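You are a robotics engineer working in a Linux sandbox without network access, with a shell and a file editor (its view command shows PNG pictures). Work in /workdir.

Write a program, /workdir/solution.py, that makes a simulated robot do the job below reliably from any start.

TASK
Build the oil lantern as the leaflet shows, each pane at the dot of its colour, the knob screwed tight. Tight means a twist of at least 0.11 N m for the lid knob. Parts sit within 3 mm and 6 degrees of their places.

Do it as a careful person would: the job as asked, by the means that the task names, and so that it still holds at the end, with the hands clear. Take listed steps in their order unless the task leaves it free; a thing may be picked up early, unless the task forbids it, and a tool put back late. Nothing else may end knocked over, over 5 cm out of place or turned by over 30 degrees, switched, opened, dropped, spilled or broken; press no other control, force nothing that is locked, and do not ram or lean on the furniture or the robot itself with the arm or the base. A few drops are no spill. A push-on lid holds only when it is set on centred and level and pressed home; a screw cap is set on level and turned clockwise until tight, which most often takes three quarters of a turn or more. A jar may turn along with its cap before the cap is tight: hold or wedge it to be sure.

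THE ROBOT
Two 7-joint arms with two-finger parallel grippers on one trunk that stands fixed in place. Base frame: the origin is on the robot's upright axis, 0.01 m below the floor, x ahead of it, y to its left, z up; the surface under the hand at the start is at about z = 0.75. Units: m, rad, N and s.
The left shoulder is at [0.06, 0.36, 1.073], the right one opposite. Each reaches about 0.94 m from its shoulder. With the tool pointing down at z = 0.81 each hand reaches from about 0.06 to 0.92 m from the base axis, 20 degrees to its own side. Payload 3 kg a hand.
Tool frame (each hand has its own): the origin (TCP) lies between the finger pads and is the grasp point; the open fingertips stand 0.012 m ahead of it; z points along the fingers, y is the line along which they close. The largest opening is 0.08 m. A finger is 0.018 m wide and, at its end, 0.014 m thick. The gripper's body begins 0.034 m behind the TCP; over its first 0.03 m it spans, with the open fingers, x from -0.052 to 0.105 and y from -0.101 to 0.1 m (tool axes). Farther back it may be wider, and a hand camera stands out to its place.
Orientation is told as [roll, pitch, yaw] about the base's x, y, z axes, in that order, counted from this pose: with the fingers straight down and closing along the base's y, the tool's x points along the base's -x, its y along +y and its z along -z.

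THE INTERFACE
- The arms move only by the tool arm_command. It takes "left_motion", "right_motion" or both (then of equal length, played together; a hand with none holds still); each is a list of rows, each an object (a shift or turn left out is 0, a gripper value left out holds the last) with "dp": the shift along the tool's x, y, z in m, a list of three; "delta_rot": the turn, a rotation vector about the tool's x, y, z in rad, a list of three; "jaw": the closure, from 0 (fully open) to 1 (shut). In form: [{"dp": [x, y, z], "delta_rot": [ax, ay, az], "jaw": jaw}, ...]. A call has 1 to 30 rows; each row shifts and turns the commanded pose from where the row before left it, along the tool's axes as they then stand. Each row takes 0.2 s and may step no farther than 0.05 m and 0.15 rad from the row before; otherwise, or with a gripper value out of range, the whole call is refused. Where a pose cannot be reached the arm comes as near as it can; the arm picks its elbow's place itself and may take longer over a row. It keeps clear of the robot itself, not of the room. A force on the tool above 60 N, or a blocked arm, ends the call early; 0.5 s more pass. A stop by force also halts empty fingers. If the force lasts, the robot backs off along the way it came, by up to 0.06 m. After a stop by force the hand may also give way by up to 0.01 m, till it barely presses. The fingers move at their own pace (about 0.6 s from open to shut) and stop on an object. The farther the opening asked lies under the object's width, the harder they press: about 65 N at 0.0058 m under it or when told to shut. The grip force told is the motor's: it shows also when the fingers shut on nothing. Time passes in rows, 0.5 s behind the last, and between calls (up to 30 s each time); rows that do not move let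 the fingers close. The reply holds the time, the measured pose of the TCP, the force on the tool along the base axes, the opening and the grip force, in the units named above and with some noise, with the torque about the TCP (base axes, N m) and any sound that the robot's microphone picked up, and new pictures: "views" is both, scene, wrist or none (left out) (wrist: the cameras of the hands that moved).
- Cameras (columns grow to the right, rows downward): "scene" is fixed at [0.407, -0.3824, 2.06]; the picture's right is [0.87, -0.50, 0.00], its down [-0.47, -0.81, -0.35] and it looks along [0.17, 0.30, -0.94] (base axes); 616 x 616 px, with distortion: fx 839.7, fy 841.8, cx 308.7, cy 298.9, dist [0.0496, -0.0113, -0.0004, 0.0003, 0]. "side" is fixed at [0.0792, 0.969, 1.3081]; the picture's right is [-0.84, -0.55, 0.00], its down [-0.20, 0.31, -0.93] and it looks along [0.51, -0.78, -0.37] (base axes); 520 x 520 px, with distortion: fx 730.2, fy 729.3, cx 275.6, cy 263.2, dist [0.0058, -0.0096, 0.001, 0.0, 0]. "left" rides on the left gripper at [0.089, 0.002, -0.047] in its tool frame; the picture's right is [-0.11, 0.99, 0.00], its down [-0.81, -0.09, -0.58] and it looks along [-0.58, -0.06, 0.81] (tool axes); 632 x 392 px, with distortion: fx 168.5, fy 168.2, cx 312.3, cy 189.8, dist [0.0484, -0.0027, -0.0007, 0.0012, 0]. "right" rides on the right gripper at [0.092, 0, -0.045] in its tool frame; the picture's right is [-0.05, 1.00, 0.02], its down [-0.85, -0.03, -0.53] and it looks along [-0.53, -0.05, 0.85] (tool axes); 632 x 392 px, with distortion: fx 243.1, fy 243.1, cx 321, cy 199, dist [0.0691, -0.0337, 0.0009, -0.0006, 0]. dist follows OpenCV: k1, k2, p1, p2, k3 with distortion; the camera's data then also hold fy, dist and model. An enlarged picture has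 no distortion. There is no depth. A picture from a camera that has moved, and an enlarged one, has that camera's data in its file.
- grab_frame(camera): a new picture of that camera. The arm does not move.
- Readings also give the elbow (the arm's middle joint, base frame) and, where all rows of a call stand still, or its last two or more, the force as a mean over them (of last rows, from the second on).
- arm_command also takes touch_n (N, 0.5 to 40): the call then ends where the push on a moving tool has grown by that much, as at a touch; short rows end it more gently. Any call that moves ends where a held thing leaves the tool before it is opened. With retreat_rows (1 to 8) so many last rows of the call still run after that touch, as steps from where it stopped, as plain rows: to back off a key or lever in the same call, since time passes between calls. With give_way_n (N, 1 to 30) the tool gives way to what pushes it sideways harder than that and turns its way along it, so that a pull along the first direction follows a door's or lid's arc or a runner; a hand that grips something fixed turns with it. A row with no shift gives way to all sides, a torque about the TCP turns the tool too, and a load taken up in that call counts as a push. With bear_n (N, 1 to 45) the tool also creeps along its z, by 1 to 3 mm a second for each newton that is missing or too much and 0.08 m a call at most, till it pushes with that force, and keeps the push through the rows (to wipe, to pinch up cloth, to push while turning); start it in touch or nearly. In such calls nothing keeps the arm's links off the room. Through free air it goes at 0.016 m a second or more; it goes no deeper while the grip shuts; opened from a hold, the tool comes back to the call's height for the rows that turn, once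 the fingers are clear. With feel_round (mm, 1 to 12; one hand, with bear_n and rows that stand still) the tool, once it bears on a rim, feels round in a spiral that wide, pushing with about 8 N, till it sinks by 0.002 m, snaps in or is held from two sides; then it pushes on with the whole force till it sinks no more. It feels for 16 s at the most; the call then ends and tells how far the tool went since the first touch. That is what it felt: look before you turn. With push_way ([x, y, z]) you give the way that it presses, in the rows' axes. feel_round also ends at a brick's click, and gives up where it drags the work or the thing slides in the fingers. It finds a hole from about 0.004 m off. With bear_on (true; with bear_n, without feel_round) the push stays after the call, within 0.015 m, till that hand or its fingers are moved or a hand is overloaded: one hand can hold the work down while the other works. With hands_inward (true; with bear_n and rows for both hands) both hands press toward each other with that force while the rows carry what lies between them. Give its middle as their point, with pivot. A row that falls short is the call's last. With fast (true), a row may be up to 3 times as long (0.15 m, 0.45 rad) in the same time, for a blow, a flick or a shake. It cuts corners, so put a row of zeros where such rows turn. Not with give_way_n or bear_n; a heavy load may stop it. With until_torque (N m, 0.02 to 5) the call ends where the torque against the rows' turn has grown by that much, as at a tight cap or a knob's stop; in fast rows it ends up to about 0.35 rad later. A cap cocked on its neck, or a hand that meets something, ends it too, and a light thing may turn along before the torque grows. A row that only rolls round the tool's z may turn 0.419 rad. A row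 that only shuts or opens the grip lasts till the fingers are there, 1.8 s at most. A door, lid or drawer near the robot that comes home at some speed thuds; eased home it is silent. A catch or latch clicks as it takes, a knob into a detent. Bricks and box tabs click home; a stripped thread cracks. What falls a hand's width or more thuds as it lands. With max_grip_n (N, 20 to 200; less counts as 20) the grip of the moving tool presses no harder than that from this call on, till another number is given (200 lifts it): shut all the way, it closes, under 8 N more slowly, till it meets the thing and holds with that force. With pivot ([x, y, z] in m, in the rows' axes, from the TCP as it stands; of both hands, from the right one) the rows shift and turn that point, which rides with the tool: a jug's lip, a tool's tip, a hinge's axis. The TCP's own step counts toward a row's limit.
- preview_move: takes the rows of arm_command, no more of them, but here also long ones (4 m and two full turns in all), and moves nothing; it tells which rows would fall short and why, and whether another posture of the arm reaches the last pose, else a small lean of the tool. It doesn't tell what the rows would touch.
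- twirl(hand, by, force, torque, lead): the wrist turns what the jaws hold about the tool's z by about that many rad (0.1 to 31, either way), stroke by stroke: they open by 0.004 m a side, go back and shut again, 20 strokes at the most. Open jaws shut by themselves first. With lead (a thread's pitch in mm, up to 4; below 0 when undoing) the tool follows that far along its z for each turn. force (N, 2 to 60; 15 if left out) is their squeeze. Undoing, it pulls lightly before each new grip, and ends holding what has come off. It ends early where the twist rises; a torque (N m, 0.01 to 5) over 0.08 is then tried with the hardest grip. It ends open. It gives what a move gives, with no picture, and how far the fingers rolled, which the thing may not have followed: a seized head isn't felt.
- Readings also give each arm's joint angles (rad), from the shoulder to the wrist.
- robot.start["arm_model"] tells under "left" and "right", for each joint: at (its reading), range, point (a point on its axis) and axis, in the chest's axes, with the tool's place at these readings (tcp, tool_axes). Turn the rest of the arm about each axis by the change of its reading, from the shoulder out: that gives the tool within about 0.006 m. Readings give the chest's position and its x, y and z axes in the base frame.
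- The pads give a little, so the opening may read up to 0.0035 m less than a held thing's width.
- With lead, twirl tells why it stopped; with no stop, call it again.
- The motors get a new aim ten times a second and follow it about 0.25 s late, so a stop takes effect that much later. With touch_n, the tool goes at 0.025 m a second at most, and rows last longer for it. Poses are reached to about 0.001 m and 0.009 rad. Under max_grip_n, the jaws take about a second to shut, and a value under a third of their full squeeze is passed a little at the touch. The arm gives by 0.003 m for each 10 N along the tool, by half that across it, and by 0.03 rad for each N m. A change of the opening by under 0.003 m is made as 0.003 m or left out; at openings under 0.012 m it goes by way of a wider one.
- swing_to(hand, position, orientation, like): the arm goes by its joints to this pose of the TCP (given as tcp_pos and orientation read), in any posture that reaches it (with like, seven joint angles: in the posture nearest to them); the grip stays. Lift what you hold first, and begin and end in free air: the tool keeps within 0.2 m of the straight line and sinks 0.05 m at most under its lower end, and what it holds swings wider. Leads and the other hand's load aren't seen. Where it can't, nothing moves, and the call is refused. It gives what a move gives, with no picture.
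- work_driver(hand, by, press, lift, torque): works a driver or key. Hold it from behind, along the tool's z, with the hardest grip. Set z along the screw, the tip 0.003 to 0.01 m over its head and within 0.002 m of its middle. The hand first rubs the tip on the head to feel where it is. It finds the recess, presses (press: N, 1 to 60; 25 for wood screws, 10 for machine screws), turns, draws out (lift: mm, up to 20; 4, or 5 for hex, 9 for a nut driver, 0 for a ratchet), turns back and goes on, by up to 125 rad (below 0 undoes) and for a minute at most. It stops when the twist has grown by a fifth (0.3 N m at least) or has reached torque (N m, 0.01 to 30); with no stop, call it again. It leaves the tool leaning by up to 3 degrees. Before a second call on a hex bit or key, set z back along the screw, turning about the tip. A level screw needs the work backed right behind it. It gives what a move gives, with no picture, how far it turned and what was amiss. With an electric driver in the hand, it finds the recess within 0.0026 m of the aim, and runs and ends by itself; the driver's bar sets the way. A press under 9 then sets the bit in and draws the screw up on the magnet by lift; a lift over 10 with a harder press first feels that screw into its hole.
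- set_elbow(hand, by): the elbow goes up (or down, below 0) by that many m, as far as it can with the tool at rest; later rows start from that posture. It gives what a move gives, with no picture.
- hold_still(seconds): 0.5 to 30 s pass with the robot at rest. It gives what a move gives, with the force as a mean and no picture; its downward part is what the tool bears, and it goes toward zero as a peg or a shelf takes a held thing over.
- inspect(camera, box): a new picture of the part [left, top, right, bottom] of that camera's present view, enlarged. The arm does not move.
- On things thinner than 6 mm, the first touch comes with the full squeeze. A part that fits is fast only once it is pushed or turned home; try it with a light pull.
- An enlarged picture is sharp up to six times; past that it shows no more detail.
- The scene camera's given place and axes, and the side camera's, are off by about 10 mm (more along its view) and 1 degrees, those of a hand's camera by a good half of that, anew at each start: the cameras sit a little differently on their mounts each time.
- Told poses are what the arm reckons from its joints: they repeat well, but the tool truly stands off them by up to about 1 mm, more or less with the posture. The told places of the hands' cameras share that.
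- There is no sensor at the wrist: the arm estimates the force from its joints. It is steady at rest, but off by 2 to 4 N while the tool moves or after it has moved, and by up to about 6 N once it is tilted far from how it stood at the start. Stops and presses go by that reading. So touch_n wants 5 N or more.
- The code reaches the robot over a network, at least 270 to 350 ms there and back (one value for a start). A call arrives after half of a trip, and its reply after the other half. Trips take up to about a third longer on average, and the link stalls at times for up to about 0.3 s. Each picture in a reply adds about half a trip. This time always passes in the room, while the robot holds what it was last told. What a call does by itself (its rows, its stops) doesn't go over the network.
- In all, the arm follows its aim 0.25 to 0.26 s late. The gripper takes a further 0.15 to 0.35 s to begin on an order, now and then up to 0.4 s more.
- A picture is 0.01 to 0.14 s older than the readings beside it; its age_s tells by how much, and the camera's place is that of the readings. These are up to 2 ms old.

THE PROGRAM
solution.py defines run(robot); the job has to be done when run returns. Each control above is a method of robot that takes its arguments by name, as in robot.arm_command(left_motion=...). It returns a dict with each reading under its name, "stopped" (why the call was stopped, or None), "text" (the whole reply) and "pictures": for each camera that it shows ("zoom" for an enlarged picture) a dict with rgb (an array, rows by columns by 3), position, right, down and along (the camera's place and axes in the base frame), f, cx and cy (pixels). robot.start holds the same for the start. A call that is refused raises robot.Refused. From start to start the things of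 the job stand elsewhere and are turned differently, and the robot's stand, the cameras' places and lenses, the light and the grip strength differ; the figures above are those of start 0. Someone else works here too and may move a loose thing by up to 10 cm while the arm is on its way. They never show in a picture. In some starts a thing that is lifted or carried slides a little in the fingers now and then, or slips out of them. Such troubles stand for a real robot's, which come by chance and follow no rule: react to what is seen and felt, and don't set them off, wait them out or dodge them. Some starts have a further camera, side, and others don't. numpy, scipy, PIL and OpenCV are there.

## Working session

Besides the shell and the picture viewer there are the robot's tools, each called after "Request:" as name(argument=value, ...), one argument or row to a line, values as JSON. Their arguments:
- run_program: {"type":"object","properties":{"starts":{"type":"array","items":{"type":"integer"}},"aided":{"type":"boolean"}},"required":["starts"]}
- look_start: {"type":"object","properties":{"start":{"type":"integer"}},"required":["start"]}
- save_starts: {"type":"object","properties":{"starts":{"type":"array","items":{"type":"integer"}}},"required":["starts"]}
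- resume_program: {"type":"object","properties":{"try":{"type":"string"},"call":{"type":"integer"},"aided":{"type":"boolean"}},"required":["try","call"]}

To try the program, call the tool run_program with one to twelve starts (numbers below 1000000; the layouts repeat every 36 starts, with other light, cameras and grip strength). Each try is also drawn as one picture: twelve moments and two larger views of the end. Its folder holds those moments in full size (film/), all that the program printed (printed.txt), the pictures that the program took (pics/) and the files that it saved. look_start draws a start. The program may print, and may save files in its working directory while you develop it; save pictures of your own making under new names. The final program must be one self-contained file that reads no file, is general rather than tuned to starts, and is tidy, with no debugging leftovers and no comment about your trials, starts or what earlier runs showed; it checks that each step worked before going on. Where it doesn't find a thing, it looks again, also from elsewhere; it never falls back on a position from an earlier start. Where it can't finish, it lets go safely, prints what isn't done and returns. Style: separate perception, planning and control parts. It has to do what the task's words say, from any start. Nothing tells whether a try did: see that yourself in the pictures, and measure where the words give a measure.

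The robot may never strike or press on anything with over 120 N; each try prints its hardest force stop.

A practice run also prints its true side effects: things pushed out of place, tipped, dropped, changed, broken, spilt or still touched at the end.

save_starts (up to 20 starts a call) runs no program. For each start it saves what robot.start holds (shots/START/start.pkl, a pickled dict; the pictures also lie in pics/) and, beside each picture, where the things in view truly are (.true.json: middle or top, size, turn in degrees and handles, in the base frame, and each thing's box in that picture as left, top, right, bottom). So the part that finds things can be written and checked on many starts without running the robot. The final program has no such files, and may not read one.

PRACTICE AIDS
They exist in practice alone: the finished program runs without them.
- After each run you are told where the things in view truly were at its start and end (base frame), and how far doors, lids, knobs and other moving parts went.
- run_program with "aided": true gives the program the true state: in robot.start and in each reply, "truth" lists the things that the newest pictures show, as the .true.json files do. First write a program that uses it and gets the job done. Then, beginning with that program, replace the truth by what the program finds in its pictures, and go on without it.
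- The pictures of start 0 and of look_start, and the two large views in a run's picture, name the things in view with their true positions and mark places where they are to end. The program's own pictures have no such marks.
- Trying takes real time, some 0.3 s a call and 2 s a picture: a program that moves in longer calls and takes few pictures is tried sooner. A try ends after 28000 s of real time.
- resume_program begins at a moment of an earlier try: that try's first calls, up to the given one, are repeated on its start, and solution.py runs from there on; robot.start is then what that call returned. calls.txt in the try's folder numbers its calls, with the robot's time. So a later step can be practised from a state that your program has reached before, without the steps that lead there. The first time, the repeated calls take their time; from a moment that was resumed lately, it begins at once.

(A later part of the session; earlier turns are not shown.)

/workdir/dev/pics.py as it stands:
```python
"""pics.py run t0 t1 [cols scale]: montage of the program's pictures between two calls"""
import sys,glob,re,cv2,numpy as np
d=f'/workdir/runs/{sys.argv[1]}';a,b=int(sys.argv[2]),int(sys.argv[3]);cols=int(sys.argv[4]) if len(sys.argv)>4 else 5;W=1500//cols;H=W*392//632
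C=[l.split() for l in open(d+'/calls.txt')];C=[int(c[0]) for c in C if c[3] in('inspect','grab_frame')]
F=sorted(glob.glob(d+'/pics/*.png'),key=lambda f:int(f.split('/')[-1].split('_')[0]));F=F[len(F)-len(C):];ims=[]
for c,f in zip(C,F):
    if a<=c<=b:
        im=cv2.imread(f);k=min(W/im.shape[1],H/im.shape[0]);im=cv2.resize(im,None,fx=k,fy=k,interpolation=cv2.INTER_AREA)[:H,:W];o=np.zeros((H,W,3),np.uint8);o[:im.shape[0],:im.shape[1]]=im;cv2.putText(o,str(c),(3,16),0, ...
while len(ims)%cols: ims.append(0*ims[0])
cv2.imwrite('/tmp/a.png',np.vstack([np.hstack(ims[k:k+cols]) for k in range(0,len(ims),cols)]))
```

View /tmp/a.png

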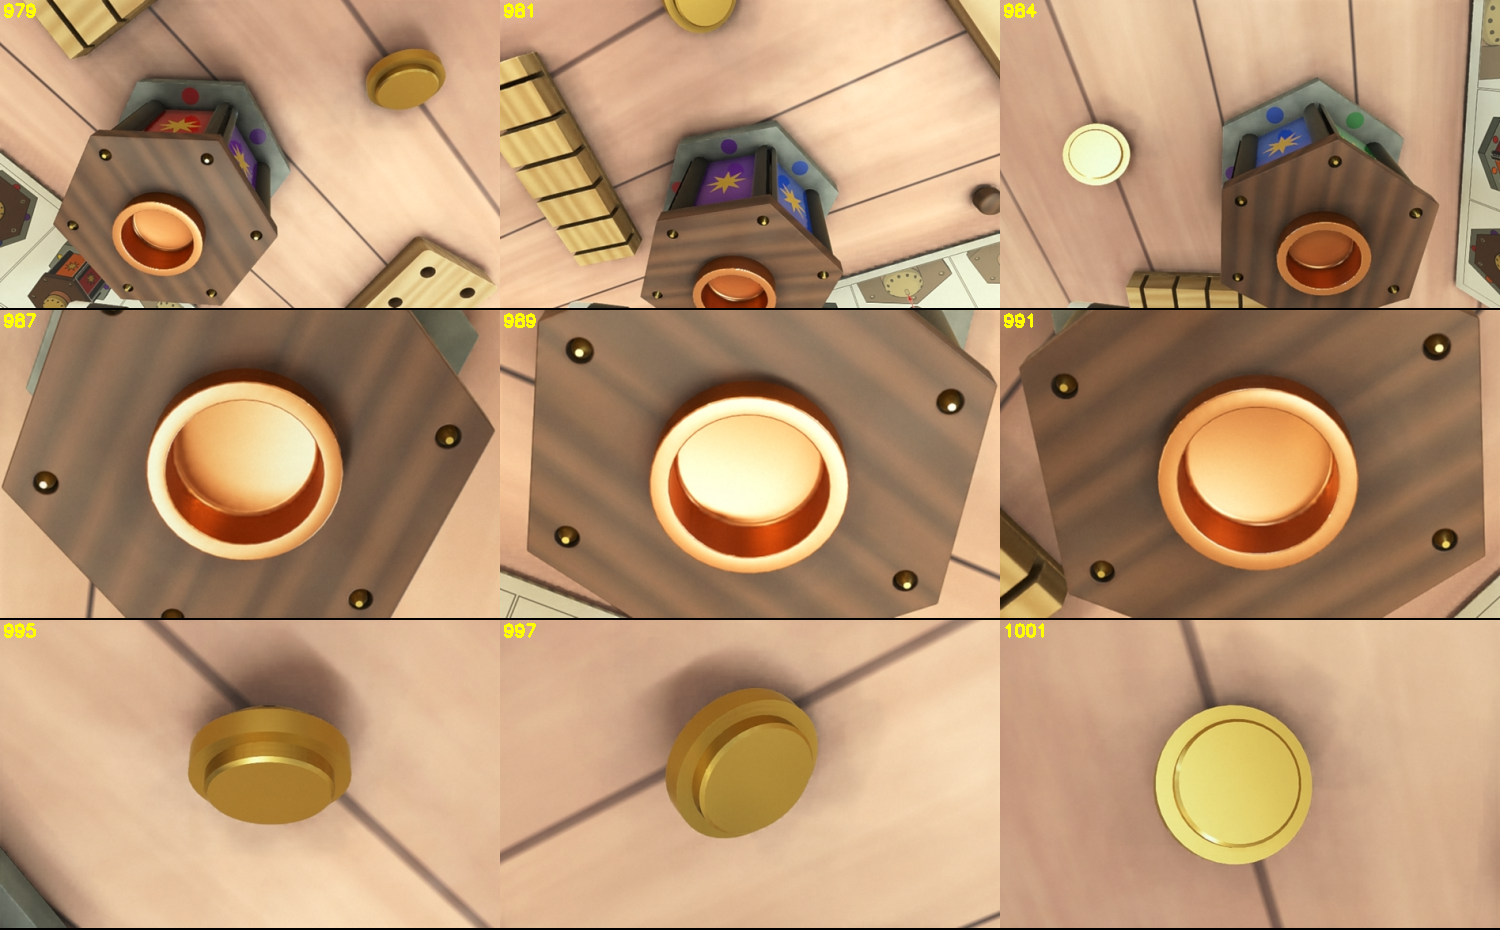

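```bash
cd /workdir; cat src/12_shape* src/14_kit* src/20_view* src/22_fit*
```

```text
class Shape:
    """A model in mm, with its origin on its axis.

    marks are edges drawn on it; turns tells how often it looks the same in a turn (0: always);
    sure is the share of its edges that a picture has to show for it to count as seen.
    """

    def __init__(self, solids, marks=(), turns=0, sure=0.45):
        self.solids, self.marks, self.turns, self.sure = solids, list(marks), turns, sure
        rims = np.vstack([solid.points for solid in solids])
        self.low, self.high = rims.min(0), rims.max(0)
        self.radius = norm(rims[:, :2]).max()
        self.round = all(isinstance(solid, Lathe) for solid in solids)
        x, y, z = [np.arange(b - 0.1, a, -step) for a, b, step in zip(self.low, self.high, (7, 7, 2))]
        grid = np.stack(np.meshgrid(x, y, z), -1).reshape(-1, len(z), 3)
        solid = self.holds(grid)
        tops = grid[np.arange(len(grid)), solid.argmax(1)][solid.any(1)]
        self.cloud = np.unique(np.vstack([rims, tops]).round(1), axis=0)

    def holds(self, points):
        return np.any([solid.holds(points) for solid in self.solids], axis=0)

    def edges(self, eye):
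        return np.vstack([solid.edges(eye) for solid in self.solids] + self.marks)

    def hides(self, points, eye):
        ways = unit(eye - points) + 1e-9
        bounds = (np.array([self.low, self.high])[:, None] - points) / ways
        near, far = np.maximum(bounds.min(0).max(1), 0.6), bounds.max(0).min(1)
        hidden = (far > near) & (near < norm(eye - points))
        if hidden.any():
            steps = near[hidden, None] + (far - near)[hidden, None] * np.linspace(0, 1, 20) ** 2
            along = points[hidden, None] + ways[hidden, None] * steps[..., None]
            hidden[hidden] = self.holds(along).any(1)
        return hidden


class Part:
    """A thing in the room, loose or in a seat; scale is the length of one unit of its shape.

    astray tells that it is lost, or has fallen over and not been stood up since.
    """

    astray = False

    def __init__(self, name, shape, pose=None, scale=MM, seat=None):
        self.name, self.shape, self.pose, self.scale, self.seat = name, shape, pose, scale, seat

    def at(self, pose):
        return Part(self.name, self.shape, pose, self.scale, self.seat)

    @property
    def root(self):
        """The lowest of the things that carry this one."""
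        return self.seat.holder.root if self.seat else self

    @property
    def lies(self):
        return self.pose.lean > 8 * DEG

    @property
    def turns(self):
        """How often the part looks the same in a turn about the upright."""
        return 1 if self.lies else self.shape.turns

    @property
    def radius(self):
        return norm(level(self.cloud - self.middle)).max()

    @property
    def extent(self):
        """How far the part reaches from its middle."""
        return np.hypot(self.shape.radius, (self.shape.high - self.shape.low)[2] / 2) * self.scale

    def point(self, local):
        return self.pose(np.asarray(local) * self.scale)

    def frame(self, local, yaw=0.0):
        return self.pose @ Pose.upright(np.asarray(local) * self.scale, yaw)

    @property
    def cloud(self):
        return self.point(self.shape.cloud)

    @property
    def middle(self):
        return self.point((self.shape.low + self.shape.high) / 2)

    @property
    def floor(self):
        return self.cloud[:, 2].min()

    def resting(self, place, turn):
        """The part, turned so, with its middle over the place and its lowest point at its height."""
        part = self.at(Pose(R=turn))
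        return self.at(Pose(place - level(part.middle) - UP * part.floor, turn))

    def holds(self, points):
        return self.shape.holds(self.pose.local(points) / self.scale)

    def clashes(self, others):
        """Whether much of the part lies inside other things."""
        core = (self.cloud + self.middle) / 2
        return any(other.holds(core).mean() > 0.15
                   for other in others if norm(other.middle - self.middle) < other.extent + self.extent)

    def leanings(self):
        """The part as it is, and leaning as its seat allows."""
        play = self.seat.play if self.seat else 0
        return [self.at(self.pose @ Pose(R=rot(EX * share * play)))
                for share in ((0, 1, -1, 0.5, -0.5) if play else (0,))]

    def hides(self, points, eye):
        local = self.pose.local
        return self.shape.hides(local(points) / self.scale, local(eye) / self.scale)

    def edges(self, eye, others=()):
        """The points and directions of the edges that can be seen from the eye."""
        edges = self.shape.edges(self.pose.local(eye) / self.scale)
        points, tangents = self.point(edges[:, :3]), edges[:, 3:] @ self.pose.R.T
        sight = unit(self.middle - eye)
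        for part in (self, *others):
            if norm(np.cross(part.middle - eye, sight)) < part.extent + self.extent:
                seen = ~part.hides(points, eye)
                points, tangents = points[seen], tangents[seen]
        return points, tangents


def symmetries(turns, fineness=1):
    count = turns or 24 * fineness
    return [Pose(R=rot(UP * 2 * np.pi * k / count)) for k in range(count)]


class Seat:
    """A place for a part in a holder, which it enters from above by depth; lengths in mm.

    turns tells in how many ways round the part fits in (0: any), play how far it may lean in it.
    """

    def __init__(self, holder, place, depth, yaw=0.0, turns=0, play=0.0):
        self.holder, self.place, self.depth = holder, place, depth
        self.yaw, self.turns, self.play = yaw, turns, play

    @classmethod
    def on_table(cls, part):
        return cls(Part("table", None, part.pose), 0 * UP, 0, turns=2 if part.shape is PANE else 0)

    @property
    def pose(self):
        return self.holder.frame(self.place, self.yaw)

    def nearest(self, pose):
        """Of the poses in which a part sits squarely in the seat, the one nearest to this."""
        return min((self.pose @ turn for turn in symmetries(self.turns, fineness=6)), key=pose.angle_to)

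    def holds(self, pose):
        """Whether a part in this pose sits right."""
        return (norm(pose.p - self.pose.p) < 3 * MM + 0.06 * self.play
                and pose.angle_to(self.nearest(pose)) < 5 * DEG + self.play)
def oblong(half_x, half_y):
    return np.array([(1, 1), (-1, 1), (-1, -1), (1, -1)]) * (half_x, half_y)


def moved_edge(edge, pose):
    return np.hstack([pose(edge[:, :3]), edge[:, 3:] @ pose.R.T])


def post_outline():
    lobe = np.vstack([[(8.95, -1.9), (3.8, -1.9), (3.8, 1.9), (8.95, 1.9)], ring(12, 9.15, 45 * DEG)[:2]])
    return np.vstack([lobe @ rot(UP * 2 * SIXTH * k)[:2, :2].T for k in range(3)])


# The kit in mm. Its true size differs from this by a common factor, which is measured.
BASE_TOP, RECESS_FLOOR, POST_HEIGHT, TENON, PANE_HEIGHT = 16.4, 12.0, 80.0, 12.5, 77.0
SOCKETS = at_height(ring(6, 57.85), BASE_TOP)
DOTS = at_height(ring(6, 63.05, SIXTH / 2), BASE_TOP)
RACKED_POSTS = np.array([(x, y, 19.7) for x in (-46.85, 0, 46.85) for y in (-24.35, 24.35)])
RACKED_PANES = np.array([(0, 33.45 * (k - 2.5), 4.6) for k in range(6)])
HUES = {"red": 0, "orange": 27, "yellow": 54, "green": 125, "blue": 225, "purple": 280}

BASE = Shape(
    [Prism(ring(6, 83.8), 0, BASE_TOP, 6)],
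    [circle_edge(UP * BASE_TOP, 27.0, 4)] + [circle_edge(dot, 6.83, 3) for dot in DOTS]
    + [loop_edge(socket + at_height(ring(3, -7.8, bearing(socket)), 0), 3) for socket in SOCKETS],
    turns=6)
DISH = Shape([Lathe([(0, 0), (25.4, 0), (26.03, 0.65), (26.03, 14.9), (23.17, 14.9), (22.64, 3.7),
                     (0, 3.7)], 2.5, smooth=(1, 2))])
CUP = Shape([Lathe([(0, 0), (21, 0), (22.03, 1), (22.03, 22.5), (19, 22.5), (18.4, 3.8), (0, 3.8)],
                   2.5, smooth=(1, 2))])
CANDLE = Shape([Lathe([(0, 0), (16.9, 0), (17.96, 1.1), (17.96, 30.3), (17.34, 31.8), (15.8, 32.4),
                       (0, 32.4)], 2, smooth=(1, 2, 3, 4, 5))])
POST = Shape(
    [Prism(post_outline(), 0, POST_HEIGHT, 1.2, 7), Prism(ring(3, -6.7), -TENON, 0, 1.2),
     Lathe([(0, 80), (2.78, 80), (2.78, 88.5), (1, 92.4), (0, 92.4)], 1.2, smooth=(2,))],
    turns=3, sure=0.33)
PANE = Shape(
    [Prism([(-22.85, 0), (22.85, 0), (24.65, 1.8), (24.65, 75.2), (22.85, 77), (-22.85, 77),
            (-24.65, 75.2), (-24.65, 1.8)], -1.4, 1.4, 2.5, 0.7, order=(0, 2, 1))],
    turns=2)
CROWN = Shape(
    [Prism(ring(6, 70.9), 0, 10, 5)],
    [circle_edge(UP * 10, 24.6, 3)]
    + [circle_edge(level(socket) + UP * 10, 3.5, 2) for socket in SOCKETS],
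    turns=6)
BOWL = Shape([Lathe([(0, 0), (23.3, 0), (23.3, 10.5), (27.06, 10.5), (27.06, 21.7), (21.7, 21.7),
                     (21.7, 3.4), (0, 3.4)], 3)])
LID = Shape(
    [Lathe([(0, 0), (20.7, 0), (20.7, 5.8), (26.07, 5.8), (26.07, 14.9), (19.6, 20.6), (10, 24.2),
            (1.8, 25.2), (1.8, 31.8), (0, 31.8)], 2, smooth=(5, 6))],
    [moved_edge(circle_edge(0, 1.93, 2),
                Pose(R=rot(UP * k * SIXTH / 2)) @ Pose((23.14, 0, 18), rot(EY * 41.5 * DEG)))
     for k in range(12)],
    turns=12)
KNOB = Shape([Lathe([(0, 0), (7.3, 0), (7.3, 3.5), (11.55, 5.6), (11.55, 15.5), (9, 17.3), (0, 18.3)],
                    1.2, smooth=(3, 4, 5))])
POST_RACK = Shape(
    [Prism(oblong(67.9, 44.4), 0, 19.8, 7)], [circle_edge(place, 6.9, 3) for place in RACKED_POSTS],
    turns=2, sure=0.3)
PANE_RACK = Shape(
    [Prism(oblong(31.5, 100.5), 0, 23.4, 6)],
    [line_edge((-31.5, y + side, 23.4), (31.5, y + side, 23.4), 8)
     for y in RACKED_PANES[:, 1] for side in (-2.3, 2.3)],
    turns=2, sure=0.3)
CARD = Pose(R=rot(-EY * 61 * DEG))
LEAFLET = Shape(
    [Prism([(0, 0), (225, 0), CARD(EX * 305)[::2]], -208, 208, 10, order=(0, 2, 1))], turns=1)
FINGER = Shape([Prism([(-0.5, 13), (15, 13), (15, -8), (27, -22), (27, -40), (-0.5, -40)],
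                      -10, 10, 10, order=(1, 2, 0))])

# Models for parts that are astray: a post of unknown roll, a pane with its star, the candle with its wick.
ROD = Shape([Lathe([(0, -TENON), (5, -TENON), (5, 0), (9, 0), (9, 80), (2.78, 80), (2.78, 88.5), (1, 92.4),
                    (0, 92.4)], 2.5, smooth=(2, 3, 4, 6))], sure=0.29)
STAR = ring(16, 1) * np.tile((16.2, 6.35), 8)[:, None] + (0, PANE_HEIGHT / 2)
WICK = Lathe([(0, 32.4), (0.7, 32.4), (0.7, 39), (0, 39)], 0.7, smooth=(1, 2))
ASTRAY = {
    POST: ROD,
    PANE: Shape(PANE.solids, [loop_edge(at_height(STAR, y)[:, [0, 2, 1]], 4) for y in (-1.4, 1.4)], 2),
    CANDLE: Shape(CANDLE.solids + [WICK]),
}

# What a rack holds: the shape, where and how it sits, and its outline as seen from afar.
Stock = namedtuple("Stock", "shape places depth turns play outlines")
STOCKS = {
    POST_RACK: Stock(POST, RACKED_POSTS, TENON, 0, 0, [
        Lathe([(0, 0), (9.2, 0), (9.2, POST_HEIGHT), (0, POST_HEIGHT)], 4, (2,), place)
        for place in RACKED_POSTS]),
    PANE_RACK: Stock(PANE, RACKED_PANES, 19, 2, 5 * DEG, [
        Prism(oblong(24.65, 1.4) + place[:2], 23.4, place[2] + PANE_HEIGHT, 4, 6)
        for place in RACKED_PANES]),
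}

# The plain ways in which a loose part rests, and others in which it may lean on something.
TIPPED = [rot(EX * lean * DEG) for lean in range(0, 181, 15)]
UPRIGHT, FLAT, OVERTURNED = TIPPED[::6]
STANCES = {
    **{shape: ([UPRIGHT, FLAT, OVERTURNED], TIPPED) for shape in (DISH, CUP, CANDLE, BOWL, LID, KNOB)},
    **{shape: ([UPRIGHT], []) for shape in (BASE, POST_RACK, PANE_RACK)},
    CROWN: ([UPRIGHT], [rot(EX * lean * DEG) for lean in (8, 16, 24, 32, 40)]),
    POST: ([FLAT], TIPPED[:6]),
    PANE: ([FLAT], [turn @ rot(EY * spin * DEG) for turn in TIPPED[:6] for spin in (0, 90)]
           + [rot(EY * spin * DEG) for spin in range(15, 90, 15)]),
}

# Ways to grip a part: the width between the pads, the height of the fingertips, the play of the open
# jaws and the shift from the axis (mm); the hand's yaws (degrees); the force; a cost;
# and whether the fingers are on the very edges that go into a seat.
Pinch = namedtuple("Pinch", "width tips play aside yaws force cost edgewise",
                   defaults=(14, (0, 0), (0,), 40, 0, False))
BOTH_WAYS = (0, 180)
OFF_CENTRE = dict(aside=(16, 0), yaws=BOTH_WAYS, cost=6, edgewise=True)
KNOB_PINCH = Pinch(22.8, 3, force=60)
PINCHES = {
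    DISH: [Pinch(52.1, 6.4), Pinch(51, 3, **OFF_CENTRE)],
    CUP: [Pinch(43.9, 14), Pinch(43, 9, **OFF_CENTRE)],
    CANDLE: [Pinch(35.7, 22)],
    POST: [Pinch(18.4, tips, play=10, yaws=BOTH_WAYS, force=60, cost=cost)
           for tips, cost in ((55, 0), (65, 1.5))],
    PANE: [Pinch(2.8, 58), Pinch(2.8, 66, cost=1.5),
           Pinch(49.3, 64, yaws=(90,), cost=2, edgewise=True)],
    CROWN: [Pinch(37.6, 1.5, play=13, aside=(0, 43), yaws=BOTH_WAYS, force=60)],
    BOWL: [Pinch(54.1, 13), Pinch(53, 9, **OFF_CENTRE)],
    LID: [Pinch(52.1, 7.6), Pinch(51, 3, **OFF_CENTRE)],
    KNOB: [KNOB_PINCH],
}

# The same for parts that have fallen over; here the heights are those of the pads' middle.
ALL_ROUND = tuple(range(0, 360, 30))
FALLEN_PINCHES = {
    **{shape: [PINCHES[shape][0]._replace(tips=height, yaws=ALL_ROUND)]
       for shape, height in ((DISH, 11), (CUP, 15), (CANDLE, 20), (BOWL, 16), (LID, 11), (KNOB, 12))},
    POST: [Pinch(18.2, height, play=10, yaws=ALL_ROUND, force=60) for height in (62, 46, 30, 14)],
    PANE: [Pinch(49.3, height, play=10, yaws=(90, 270), edgewise=True) for height in (66, 52, 38, 24, 11)]
    + [Pinch(2.8, height, play=10, aside=(x, 0), yaws=BOTH_WAYS)
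       for x, height in ((0, 67), (15, 67), (-15, 67), (15, 50), (-15, 50))],
    CROWN: [PINCHES[CROWN][0]._replace(tips=9, aside=(0, y), yaws=ALL_ROUND[::2]) for y in (43, -43)],
}
# ---------------------------------------------------------------------------
# Perception
# ---------------------------------------------------------------------------

def camera_pose(picture):
    axes = np.column_stack([picture["right"], picture["down"], picture["along"]])
    return Pose(picture["position"], rot(rotvec(axes)))


class View:
    """A picture, with the best known pose of its camera, its white and the fingers in it."""

    def __init__(self, picture, pose, white=(1, 1, 1), fingers=()):
        self.picture, self.pose, self.white, self.fingers = picture, pose, white, fingers
        self.rgb = np.asarray(picture["rgb"])
        self.size = np.array(self.rgb.shape[1::-1])
        self.focal = np.array([picture["f"], picture.get("fy", picture["f"])])
        self.middle = np.array([picture["cx"], picture["cy"]])
        self.dist = np.array(picture.get("dist", np.zeros(5)), float)
        self.kept = {}

    def project(self, points):
        local = self.pose.local(points)
        flat = local[..., :2] / np.maximum(local[..., 2:], 1e-3)
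        if self.dist.any():
            k1, k2, p1, p2, k3 = self.dist
            x, y = flat[..., 0], flat[..., 1]
            r2 = np.minimum(x * x + y * y, 2.5)
            gain = 1 + r2 * (k1 + r2 * (k2 + r2 * k3))
            flat = np.stack([x * gain + 2 * p1 * x * y + p2 * (r2 + 2 * x * x),
                             y * gain + p1 * (r2 + 2 * y * y) + 2 * p2 * x * y], -1)
        return flat * self.focal + self.middle

    def shows(self, points, margin=3):
        pixels = self.project(points)
        return np.all((pixels > margin) & (pixels < self.size - 1 - margin), axis=-1)

    def pixel_size(self, point):
        """How much of the world one pixel spans at this point."""
        return max(self.pose.local(point)[2], 0.03) / self.focal[0]

    def sample(self, image, points):
        pixels = self.project(points).astype(np.float32)
        grid = pixels.reshape(-1, pixels.shape[-2], 2)
        values = cv2.remap(image, grid, None, cv2.INTER_LINEAR, borderMode=cv2.BORDER_REPLICATE)
        return values.reshape(pixels.shape[:-1] + image.shape[2:])

    def colours(self, points):
        return self.sample(self.rgb, points) / self.white

    def tones(self, blur):
        """The picture's logarithm, smoothed: edges count alike in light and shade."""
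        key = ("tones", round(max(blur, 0.7), 1))
        if key not in self.kept:
            tones = np.log(self.rgb.astype(np.float32) + 40)
            self.kept[key] = cv2.GaussianBlur(tones, (0, 0), key[1])


def seen_edges(view, part, others=()):
    points, tangents = part.edges(view.pose.p, (*view.fingers, *others))
    shown = view.shows(points, 5)
    return points[shown], tangents[shown]


def edge_offsets(view, points, tangents, reach):
    """The way across each model edge, and how far that way the picture has one (else nan)."""
    across = unit(np.cross(tangents, points - view.pose.p))
    pixel = view.pixel_size(points.mean(0))
    reach = max(reach, 3 * pixel)
    step = max(pixel / 2, reach / 40)
    spots = np.arange(-reach, reach + step / 2, step)
    lines = points[:, None] + across[:, None] * spots[:, None]
    tones = view.tones(1.6 * step / pixel)
    profiles = np.mean([view.sample(tones, lines + tangents[:, None] * step * k)
                        for k in (-4, -2, 0, 2, 4)], axis=0)
    slopes = norm(profiles[:, 2:] - profiles[:, :-2])
    before, here, after = slopes[:, :-2], slopes[:, 1:-1], slopes[:, 2:]
    peaks = (here >= before) & (here > after) & (here > 0.025)
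    merit = peaks * np.sqrt(here) * np.exp(-(spots[2:-2] / reach) ** 2)
    best = np.arange(len(points)), merit.argmax(1)
    bend = np.minimum(before[best] - 2 * here[best] + after[best], -1e-9)
    offsets = spots[2:-2][best[1]] + step * (before[best] - after[best]) / (2 * bend)
    return across, np.where(peaks.any(1), offsets, np.nan)


def freedom(shift, turn=(0, 0, 0), axes=np.eye(3)):
    """How far a pose may be off: mm along, and degrees about, each of the axes."""
    return np.kron(np.eye(2), axes) * np.r_[np.multiply(shift, MM), np.multiply(turn, DEG)]


def fit(views, part, free, others=(), pivot=None, reach=2 * MM):
    """The pose near the part's in which its edges best meet those of the pictures."""
    pivot = part.middle if pivot is None else pivot
    state, pose = np.zeros(6), part.pose
    for span in np.geomspace(reach, 0.5 * MM, 5):
        slopes, offsets, floors = [np.zeros((0, 6))], [[]], [[]]
        for view in views:
            points, tangents = seen_edges(view, part.at(pose), others)
            if len(points):
                across, offset = edge_offsets(view, points, tangents, span)
                found = np.isfinite(offset)
                levers = np.cross(points - pivot - (free @ state)[:3], across)
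                slopes.append(np.hstack([across, levers])[found] @ free)
                offsets.append(offset[found])
                floors.append(np.full(found.sum(), 0.15 * MM + view.pixel_size(pivot) / 2))
        slopes, offsets, floors = map(np.concatenate, (slopes, offsets, floors))
        change = np.zeros(6)
        for spread in np.geomspace(span / 2, span / 6, 6):
            misses = (offsets - slopes @ change) / np.maximum(spread, floors)
            weighted = slopes.T / (4 * floors * (1 + misses ** 2)) ** 2
            change = np.linalg.solve(weighted @ slopes + np.eye(6), weighted @ offsets - state)
        state += change
        twist = free @ state
        pose = part.pose.turned(twist[3:], pivot).shifted(twist[:3])
    return pose


def grain(tones, softness):
    """Per pixel, the way in which the picture's edges run, as a vector of the doubled angle."""
    gx, gy = (cv2.Sobel(tones, cv2.CV_32F, *way, scale=1 / 8) for way in ((1, 0), (0, 1)))
    xx, yy, xy = (cv2.transform(g, np.ones((1, 3))) for g in (gx * gx, gy * gy, gx * gy))
    return np.dstack([yy - xx, -2 * xy]) / (xx + yy + softness ** 2)[..., None]


def doubled(ways):
    return heading(2 * bearing(ways))[..., :2]


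def support(view, part, others=(), way=None):
    """The share of the part's edges that the picture shows, in their places and directions.

    With a way, the edges count as far as they tell of a shift along it.
    """
    points, tangents = seen_edges(view, part, others)
    if len(points) < 12:
        return 0.0
    slack = 0.3 * MM + 0.6 * view.pixel_size(part.middle)
    across, offsets = edge_offsets(view, points, tangents, 1.5 * slack)
    offsets = np.nan_to_num(offsets, nan=5 * slack)
    points = points + across * offsets[:, None]
    if "grain" not in view.kept:
        view.kept["grain"] = grain(view.tones(1.2), 0.006)
    ways = doubled(view.project(points + tangents * MM) - view.project(points))
    agreement = (view.sample(view.kept["grain"], points) * ways).sum(1)
    shown = np.maximum(agreement, 0) ** 2 * np.exp(-(offsets / slack) ** 4)
    if way is not None:
        return np.average(shown, weights=abs(across @ way) + 1e-3)
    return shown.sum() / max(len(points), 0.2 * len(part.edges(view.pose.p)[0]))


def likeness(view, part, poses, half, cell, others):
    """For each pose, a map of how well the picture shows the part when it is shifted by so many cells."""
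    eye, middle = view.pose.p, part.middle
    spacing = 2 * (eye[2] - middle[2]) / half.max()
    scores, figures = np.zeros((len(poses), *(2 * half[::-1] + 1))), []
    for pose in poses:
        # Each edge is carried along its line of sight onto the nearest of a few level planes.
        points, tangents = part.at(pose).edges(eye, others)
        if not len(points) or unit(eye - points)[:, 2].min() < 0.3:
            return scores
        planes = np.round((points[:, 2] - middle[2]) / spacing)
        drop = (middle[2] + planes * spacing - eye[2])[:, None]
        here, ahead = (eye + (p - eye) * drop / (p - eye)[:, 2:]
                       for p in (points, points + tangents * MM))
        weights = np.minimum(norm(ahead - here) / MM, 1)
        figures.append((planes, np.round((here - middle)[:, :2] / cell).astype(int),
                        doubled(ahead - here) * (weights / weights.sum())[:, None]))
    rim = max(np.abs(cells).max() for _, cells, _ in figures)
    x, y = np.meshgrid(*[np.arange(-2 * n, 2 * n + 1) * cell / 2 for n in half + rim])
    tones, maps = view.tones(0.25 * cell / view.pixel_size(middle)), {}
    for plane in np.unique(np.concatenate([planes for planes, _, _ in figures])):
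        grid = middle + np.dstack([x, y, np.full(x.shape, plane * spacing)])
        ways = grain(view.sample(tones, grid), 0.025) * view.shows(grid)[..., None]
        ways = cv2.GaussianBlur(ways, (0, 0), 1.0)[::2, ::2]
        maps[plane] = ways - cv2.blur(ways, (15, 15))
    for k, (planes, cells, ways) in enumerate(figures):
        for plane in np.unique(planes):
            kernel, chosen = np.zeros((2 * rim + 1, 2 * rim + 1, 2), np.float32), planes == plane
            np.add.at(kernel, (cells[chosen, 1] + rim, cells[chosen, 0] + rim), ways[chosen])
            scores[k] += cv2.matchTemplate(maps[plane], kernel, cv2.TM_CCORR)
    return scores


def spot(views, part, yaws, half, cell, count=1, others=()):
    """The likeliest poses, as (score, pose), of a part shifted level by up to half and turned."""
    half, found = np.ceil(np.ones(2) * half / cell).astype(int), []
    poses = [part.pose.turned(UP * yaw, part.middle) for yaw in yaws]
    maps = np.mean([likeness(view, part, poses, half, cell, others) for view in views], axis=0)
    for pose, scores in zip(poses, maps):
        for _ in range(count):
            _, score, _, place = cv2.minMaxLoc(scores)
            found.append((score, pose.shifted(np.r_[(place - half) * cell, 0])))
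            cv2.circle(scores, place, 6, -1, -1)
    return distinct(found, 6 * cell)[:count]


def best(finds):
    return max(finds, key=lambda find: find[0])


def distinct(finds, apart):
    """Finds as (score, pose, ...), best first, without those that lie near a better one."""
    kept = []
    for find in sorted(finds, key=lambda find: -find[0]):
        if all(norm(level(find[1].p - other[1].p)) > apart for other in kept):
            kept.append(find)
    return kept


def yaws_of(part, cell):
    """Turns that cover all of a part's looks, about two cells apart at its rim."""
    if not part.turns:
        return [0.0]
    period = 2 * np.pi / part.turns
    count = int(period * part.radius / cell / 2) + 1
    return wrap(np.arange(count) * period / count, period)


def chroma(colours):
    """Hue and saturation as a vector."""
    red, green, blue = np.moveaxis(colours, -1, 0)
    opposed = np.stack([red - (green + blue) / 2, (green - blue) * np.sin(SIXTH)], -1)
    return opposed / (colours.max(-1, keepdims=True) + 10)


def name_colours(colours):
    """Gives each of six colours one of the six names."""
    misses = wrap(bearing(chroma(colours))[:, None] - np.array(list(HUES.values())) * DEG)
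    return [list(HUES)[k] for k in linear_sum_assignment(misses ** 2)[1]]
```

```bash
cd /workdir; awk '$1>=330 && $1<=404' runs/050_start57/log.txt | grep -E "PLAN|PLACED|shut|touched|held" | cut -c1-170 | tail -32; echo ....; awk '$1>=470 && $1<=885' runs/050_start57/log.txt | grep -E "PLAN|PLACED|TROUBLE|shut|touched|went" | cut -c1-150 | awk '{print}' | head -130; cd dev; python pics.py 050_start57 400 450 4
```

```text
331   671    touched [ 0.4 -0.4 14.1] [-0.  0.  0.]
334   673   #134 held post 0.68 d[-0.1  0.   0. ] r[ 0.   0.1 -0.1] true[-0.4 -0.7  0.2] 0.3s
337   680    touched [ 0.4 -0.6  2.6] [ 0.4  0.1 -0.2]
342   684 PLACED post [ 0.2  0.1 -0.2] base
342   684 PLAN post left cost 1.1 w18.4 tilt 0 roll 0.3 at [0.638 0.238 0.769] -> base 0.1s
350   698    shut post 18.0
354   704   #141 held post 0.69 d[-0.2 -0.5  0.2] r[-0.3  0.2 -0.1] true[-0.9  0.  -0.1] 0.3s
357   711   #143 held post 0.68 d[-0.1 -0.1  0.1] r[-0.1  0.1 -0.1] true[-0.5  0.2 -0. ] 0.3s
359   717    touched [ 0.7 -0.1  2.5] [-0.1 -0.2 -0.2]
364   721 PLACED post [ 0.5  0.1 -0.2] base
364   721 PLAN green pane left cost 2.0 w2.8 tilt 0 roll -0.3 at [ 0.483 -0.096  0.754] -> base 0.4s
373   742    shut green pane 2.9
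377   748   #150 held green pane 0.63 d[0.4 0.1 0.1] r[-0.1 -0.1 -0.1] true[-0.2 -0.3  0.4] 0.1s
380   752   #152 held green pane 0.66 d[ 0.1 -0.1  0. ] r[-0.1 -0.   0.1] true[-0.6 -0.6  0.8] 0.1s
383   764    touched [-0.4  0.4  3.1] [-0.1  0.1  0.1]
389   770 PLACED green pane [ 0.3 -0.2  0.1] base
389   770 PLAN blue pane right cost 2.0 w2.8 tilt 0 roll 0.1 at [ 0.645 -0.152  0.755] -> base 0.3s
399   795    shut blue pane 2.9
403   801   #159 held blue pane 0.71 d[ 0.1 -0.1 -0. ] r[-0.2 -0.1 -2.7] true[-0.5 -0.8  0.3] 0.1s
....
470   967    ! right [0.4802, -0.0952, 0.8435] [-0.3, -1.5, 7.9] 0.003 the right tool went since the first touch: [-0.0016, 0.0004, -0.0004]
475   974    touched [-0.7 -0.4 21.1] [ 0.2 -0.   0.2]
480   980    touched [ 0.4 -0.3 21.5] [ 0.1  0.1 -0.3]
481   998    ! right [0.4824, -0.0981, 0.8427] [-1.5, -2.1, 4.2] 0.003 the right tool went since the first touch: [-0.0008, 0.0005, -0.0003]
487  1005    touched [-0.3 -0.1 21.3] [-0.1 -0.1  0. ]
488  1022    ! right [0.481, -0.0983, 0.8423] [1.0, -0.2, 4.2] 0.003 the right tool went since the first touch: [0.0005, -0.0018, -0.0004]
489  1024 TROUBLE put the blue pane does not go in
497  1037    touched [-0.2 -0.1 20.9] [-0.2 -0.1 -0.4]
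502  1044    touched [-0.  -0.2 20.9] [0.  0.1 0.1]
507  1050    touched [ 0.  -0.6 21.2] [-0.1  0.  -0.1]
512  1057    touched [-0.1  0.5 21.1] [-0.2  0.  -0. ]
513  1074    ! right [0.4817, -0.0975, 0.8419] [0.6, -0.2, 8.6] 0.003 the right tool went since the first touch: [0.0002, -0.0016, -0.0004]
518  1081    touched [ 0.1  0.9 21.2] [ 0.   0.2 -0.2]
523  1088    touched [-0.1  1.  20.9] [-0.   0.1  0.4]
524  1105    ! right [0.4812, -0.0968, 0.8419] [1.4, -2.1, 4.6] 0.003 the right tool went since the first touch: [-0.0012, 0.0006, -0.0004]
529  1112    touched [ 0.5 -0.  21.1] [ 0.1  0.2 -0.1]
530  1129    ! right [0.4817, -0.1, 0.8413] [0.1, -2.6, 4.8] 0.003 the right tool went since the first touch: [-0.0014, 0.0007, -0.0004]
531  1131 TROUBLE put the blue pane does not go in
540  1146    touched [ 0.5 -0.  21.4] [ 0.2 -0.1  0.1]
545  1152    touched [ 0.2 -0.1 21.4] [ 0.2 -0.1 -0. ]
550  1159    touched [ 0.3  0.8 21.4] [ 0.1 -0.1  0. ]
555  1166    touched [ 0.4  0.7 21.5] [ 0.1 -0.   0.1]
556  1183    ! right [0.6476, -0.149, 0.8408] [0.4, -0.7, 4.7] 0.003 the right tool went since the first touch: [-0.0015, 0.0007, -0.0004]
561  1190    touched [ 0.4 -0.5 21.6] [-0.2  0.1  0.2]
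566  1196    touched [ 0.4 -0.4 21.8] [ 0.3 -0.3  0.2]
567  1214    ! right [0.6509, -0.1536, 0.8405] [1.2, 0.9, 5.6] 0.003 the right tool went since the first touch: [0.0001, -0.0019, -0.0005]
572  1220    touched [ 0.8  0.2 21.5] [ 0.1  0.1 -0.4]
573  1238    ! right [0.6504, -0.1517, 0.8399] [-1.4, -3.3, 6.4] 0.003 the right tool went since the first touch: [-0.0013, 0.0011, -0.0004]
574  1239 TROUBLE put the blue pane does not go in
584  1256    touched [ 0.1  0.3 21.2] [-0.  -0.1 -0.3]
589  1262    touched [-0.3  1.  21.1] [0.  0.4 0.1]
594  1269    touched [-0.5  0.9 21.4] [-0.  -0.   0.1]
599  1275    touched [ 0.3  0.9 21.4] [-0.1  0.   0.2]
600  1293    ! right [0.4866, -0.1058, 0.8395] [-2.2, -1.5, 5.4] 0.003 the right tool went since the first touch: [-0.0011, -0.001, -0.0005]
605  1299    touched [ 0.7 -0.  21.5] [ 0.1  0.1 -0.1]
610  1306    touched [ 0.3  0.3 21.5] [0.1 0.2 0.3]
611  1323    ! right [0.4881, -0.109, 0.8391] [-0.3, -1.5, 5.2] 0.003 the right tool went since the first touch: [-0.0015, -0.0004, -0.0006]
616  1329    touched [-0.1  0.3 23.7] [-0.1  0.3 -0.1]
617  1346    ! right [0.4909, -0.1121, 0.8387] [0.5, 0.2, 6.9] 0.003 the right tool went since the first touch: [-0.0002, -0.0016, -0.0004]
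618  1348 TROUBLE put the blue pane does not go in
627  1363    touched [ 0.5  0.5 21.9] [ 0.  -0.1 -0.3]
632  1370    touched [ 0.5  0.8 21.6] [ 0.1 -0.2  0.2]
637  1376    touched [-0.   0.2 21.5] [ 0.1 -0.2  0.1]
642  1382    touched [ 0.3  0.5 21.5] [ 0.1 -0.2 -0.4]
643  1400    ! right [0.6582, -0.1559, 0.8383] [-1.1, 1.1, 5.3] 0.003 the right tool went since the first touch: [-0.0001, -0.0019, -0.0003]
648  1407    touched [ 0.7 -0.5 21.7] [0.  0.2 0.2]
655  1415    touched [ 0.4 -0.5 21.7] [0.1 0.  0. ]
656  1433    ! right [0.6602, -0.1577, 0.838] [0.8, 2.6, 6.0] 0.003 the right tool went since the first touch: [0.0002, -0.002, -0.0005]
661  1439    touched [ 0.2  0.8 21.6] [0.1 0.1 0.1]
662  1457    ! right [0.6606, -0.1555, 0.8374] [0.8, -1.5, 5.0] 0.003 the right tool went since the first touch: [-0.001, 0.0009, -0.0004]
663  1459 TROUBLE put the blue pane does not go in
673  1475    touched [ 0.1  0.9 21.4] [ 0.   0.  -0.1]
678  1482    touched [ 0.9  0.7 21.4] [ 0.1  0.1 -0.1]
683  1488    touched [ 1.1  0.6 21.4] [-0.   0.1 -0.1]
688  1495    touched [-0.1  0.6 21.6] [ 0.  -0.4  0.3]
689  1513    ! right [0.4957, -0.1165, 0.837] [-0.4, 0.0, 4.9] 0.003 the right tool went since the first touch: [-0.0005, -0.0014, -0.0004]
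695  1520    touched [-0.   0.  21.7] [ 0.2 -0.3  0. ]
701  1528    touched [ 0.8  0.  21.5] [0.2 0.2 0. ]
702  1545    ! right [0.4966, -0.1191, 0.8366] [-1.1, -1.1, 3.6] 0.003 the right tool went since the first touch: [-0.002, -0.0004, -0.0003]
707  1552    touched [-0.2 -0.  21.2] [ 0.2  0.2 -0.2]
708  1569    ! right [0.4983, -0.1223, 0.8363] [-1.6, -0.8, 7.5] 0.003 the right tool went since the first touch: [-0.0005, -0.0019, -0.0003]
709  1571 TROUBLE put the blue pane does not go in
718  1587    touched [ 0.2 -0.6 21.1] [-0.1 -0.1 -0. ]
723  1593    touched [-0.3  0.1 20.8] [-0.2 -0.1  0.1]
728  1600    touched [ 0.1  0.2 20.7] [-0.1 -0.3  0.2]
733  1607    touched [ 0.7  0.4 20.8] [ 0.1 -0.1 -0.2]
734  1624    ! right [0.6678, -0.1595, 0.8359] [0.1, -1.3, 5.6] 0.003 the right tool went since the first touch: [-0.0006, -0.0014, -0.0003]
739  1631    touched [ 0.1  0.5 20.4] [ 0.1 -0.2 -0.2]
744  1638    touched [ 0.2  0.8 20.4] [-0.   0.3  0.1]
745  1652    ! right [0.669, -0.1604, 0.8166] [0.5, -0.2, -0.5] 0.003 the right tool went since the first touch: [-0.0018, 0.0005, -0.0193] stopped in
750  1656 PLACED blue pane [-0.9 -3.6  0.2] pane rack
750  1656 PLAN red pane left cost 2.5 w2.8 tilt 0 roll -0.2 at [ 0.534 -0.135  0.754] -> base 0.6s
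761  1684    shut red pane 2.9
771  1705    touched [ 0.3 -0.2  2.8] [-0.3 -0.2  0.2]
776  1710 PLACED red pane [-0.1  0.4 -0.1] base
776  1710 PLAN purple pane right cost 2.5 w2.8 tilt 0 roll 0.2 at [ 0.566 -0.143  0.755] -> base 0.4s
788  1738    shut purple pane 2.9
799  1760    touched [ 0.4 -0.3  2.8] [-0.1  0.1  0.1]
804  1764 PLACED purple pane [-0.1 -0.  -0. ] base
804  1764 PLAN yellow pane left cost 2.7 w2.8 tilt 0 roll -0.2 at [ 0.6   -0.149  0.755] -> base 0.3s
815  1792    shut yellow pane 2.9
825  1813    touched [ 0.2 -0.3  3.2] [-0.3 -0.2 -0.1]
830  1817 PLACED yellow pane [ 0.5 -0.3  0.1] base
830  1817 PLAN orange pane left cost 3.6 w2.8 tilt 0 roll -0.2 at [ 0.634 -0.155  0.755] -> base 0.3s
838  1831    shut orange pane 1.9
850  1854    touched [-0.  -0.   2.9] [ 0.  -0.3 -0.1]
855  1859 PLACED orange pane [ 0.5  0.2 -0.1] base
855  1859 PLAN blue pane right cost 6.8 w2.8 tilt 0 roll 0.3 at [ 0.667 -0.165  0.755] -> base 0.7s
866  1887    shut blue pane 2.9
880  1916    touched [0.1 0.8 3.3] [-0.3 -0.   0.3]
885  1920 PLACED blue pane [ 0.   0.8 -0. ] base
885  1920 PLAN crown right cost 1.6 w37.6 tilt 0 roll -2.6 at [ 0.548 -0.252  0.749] -> base 0.2s
```

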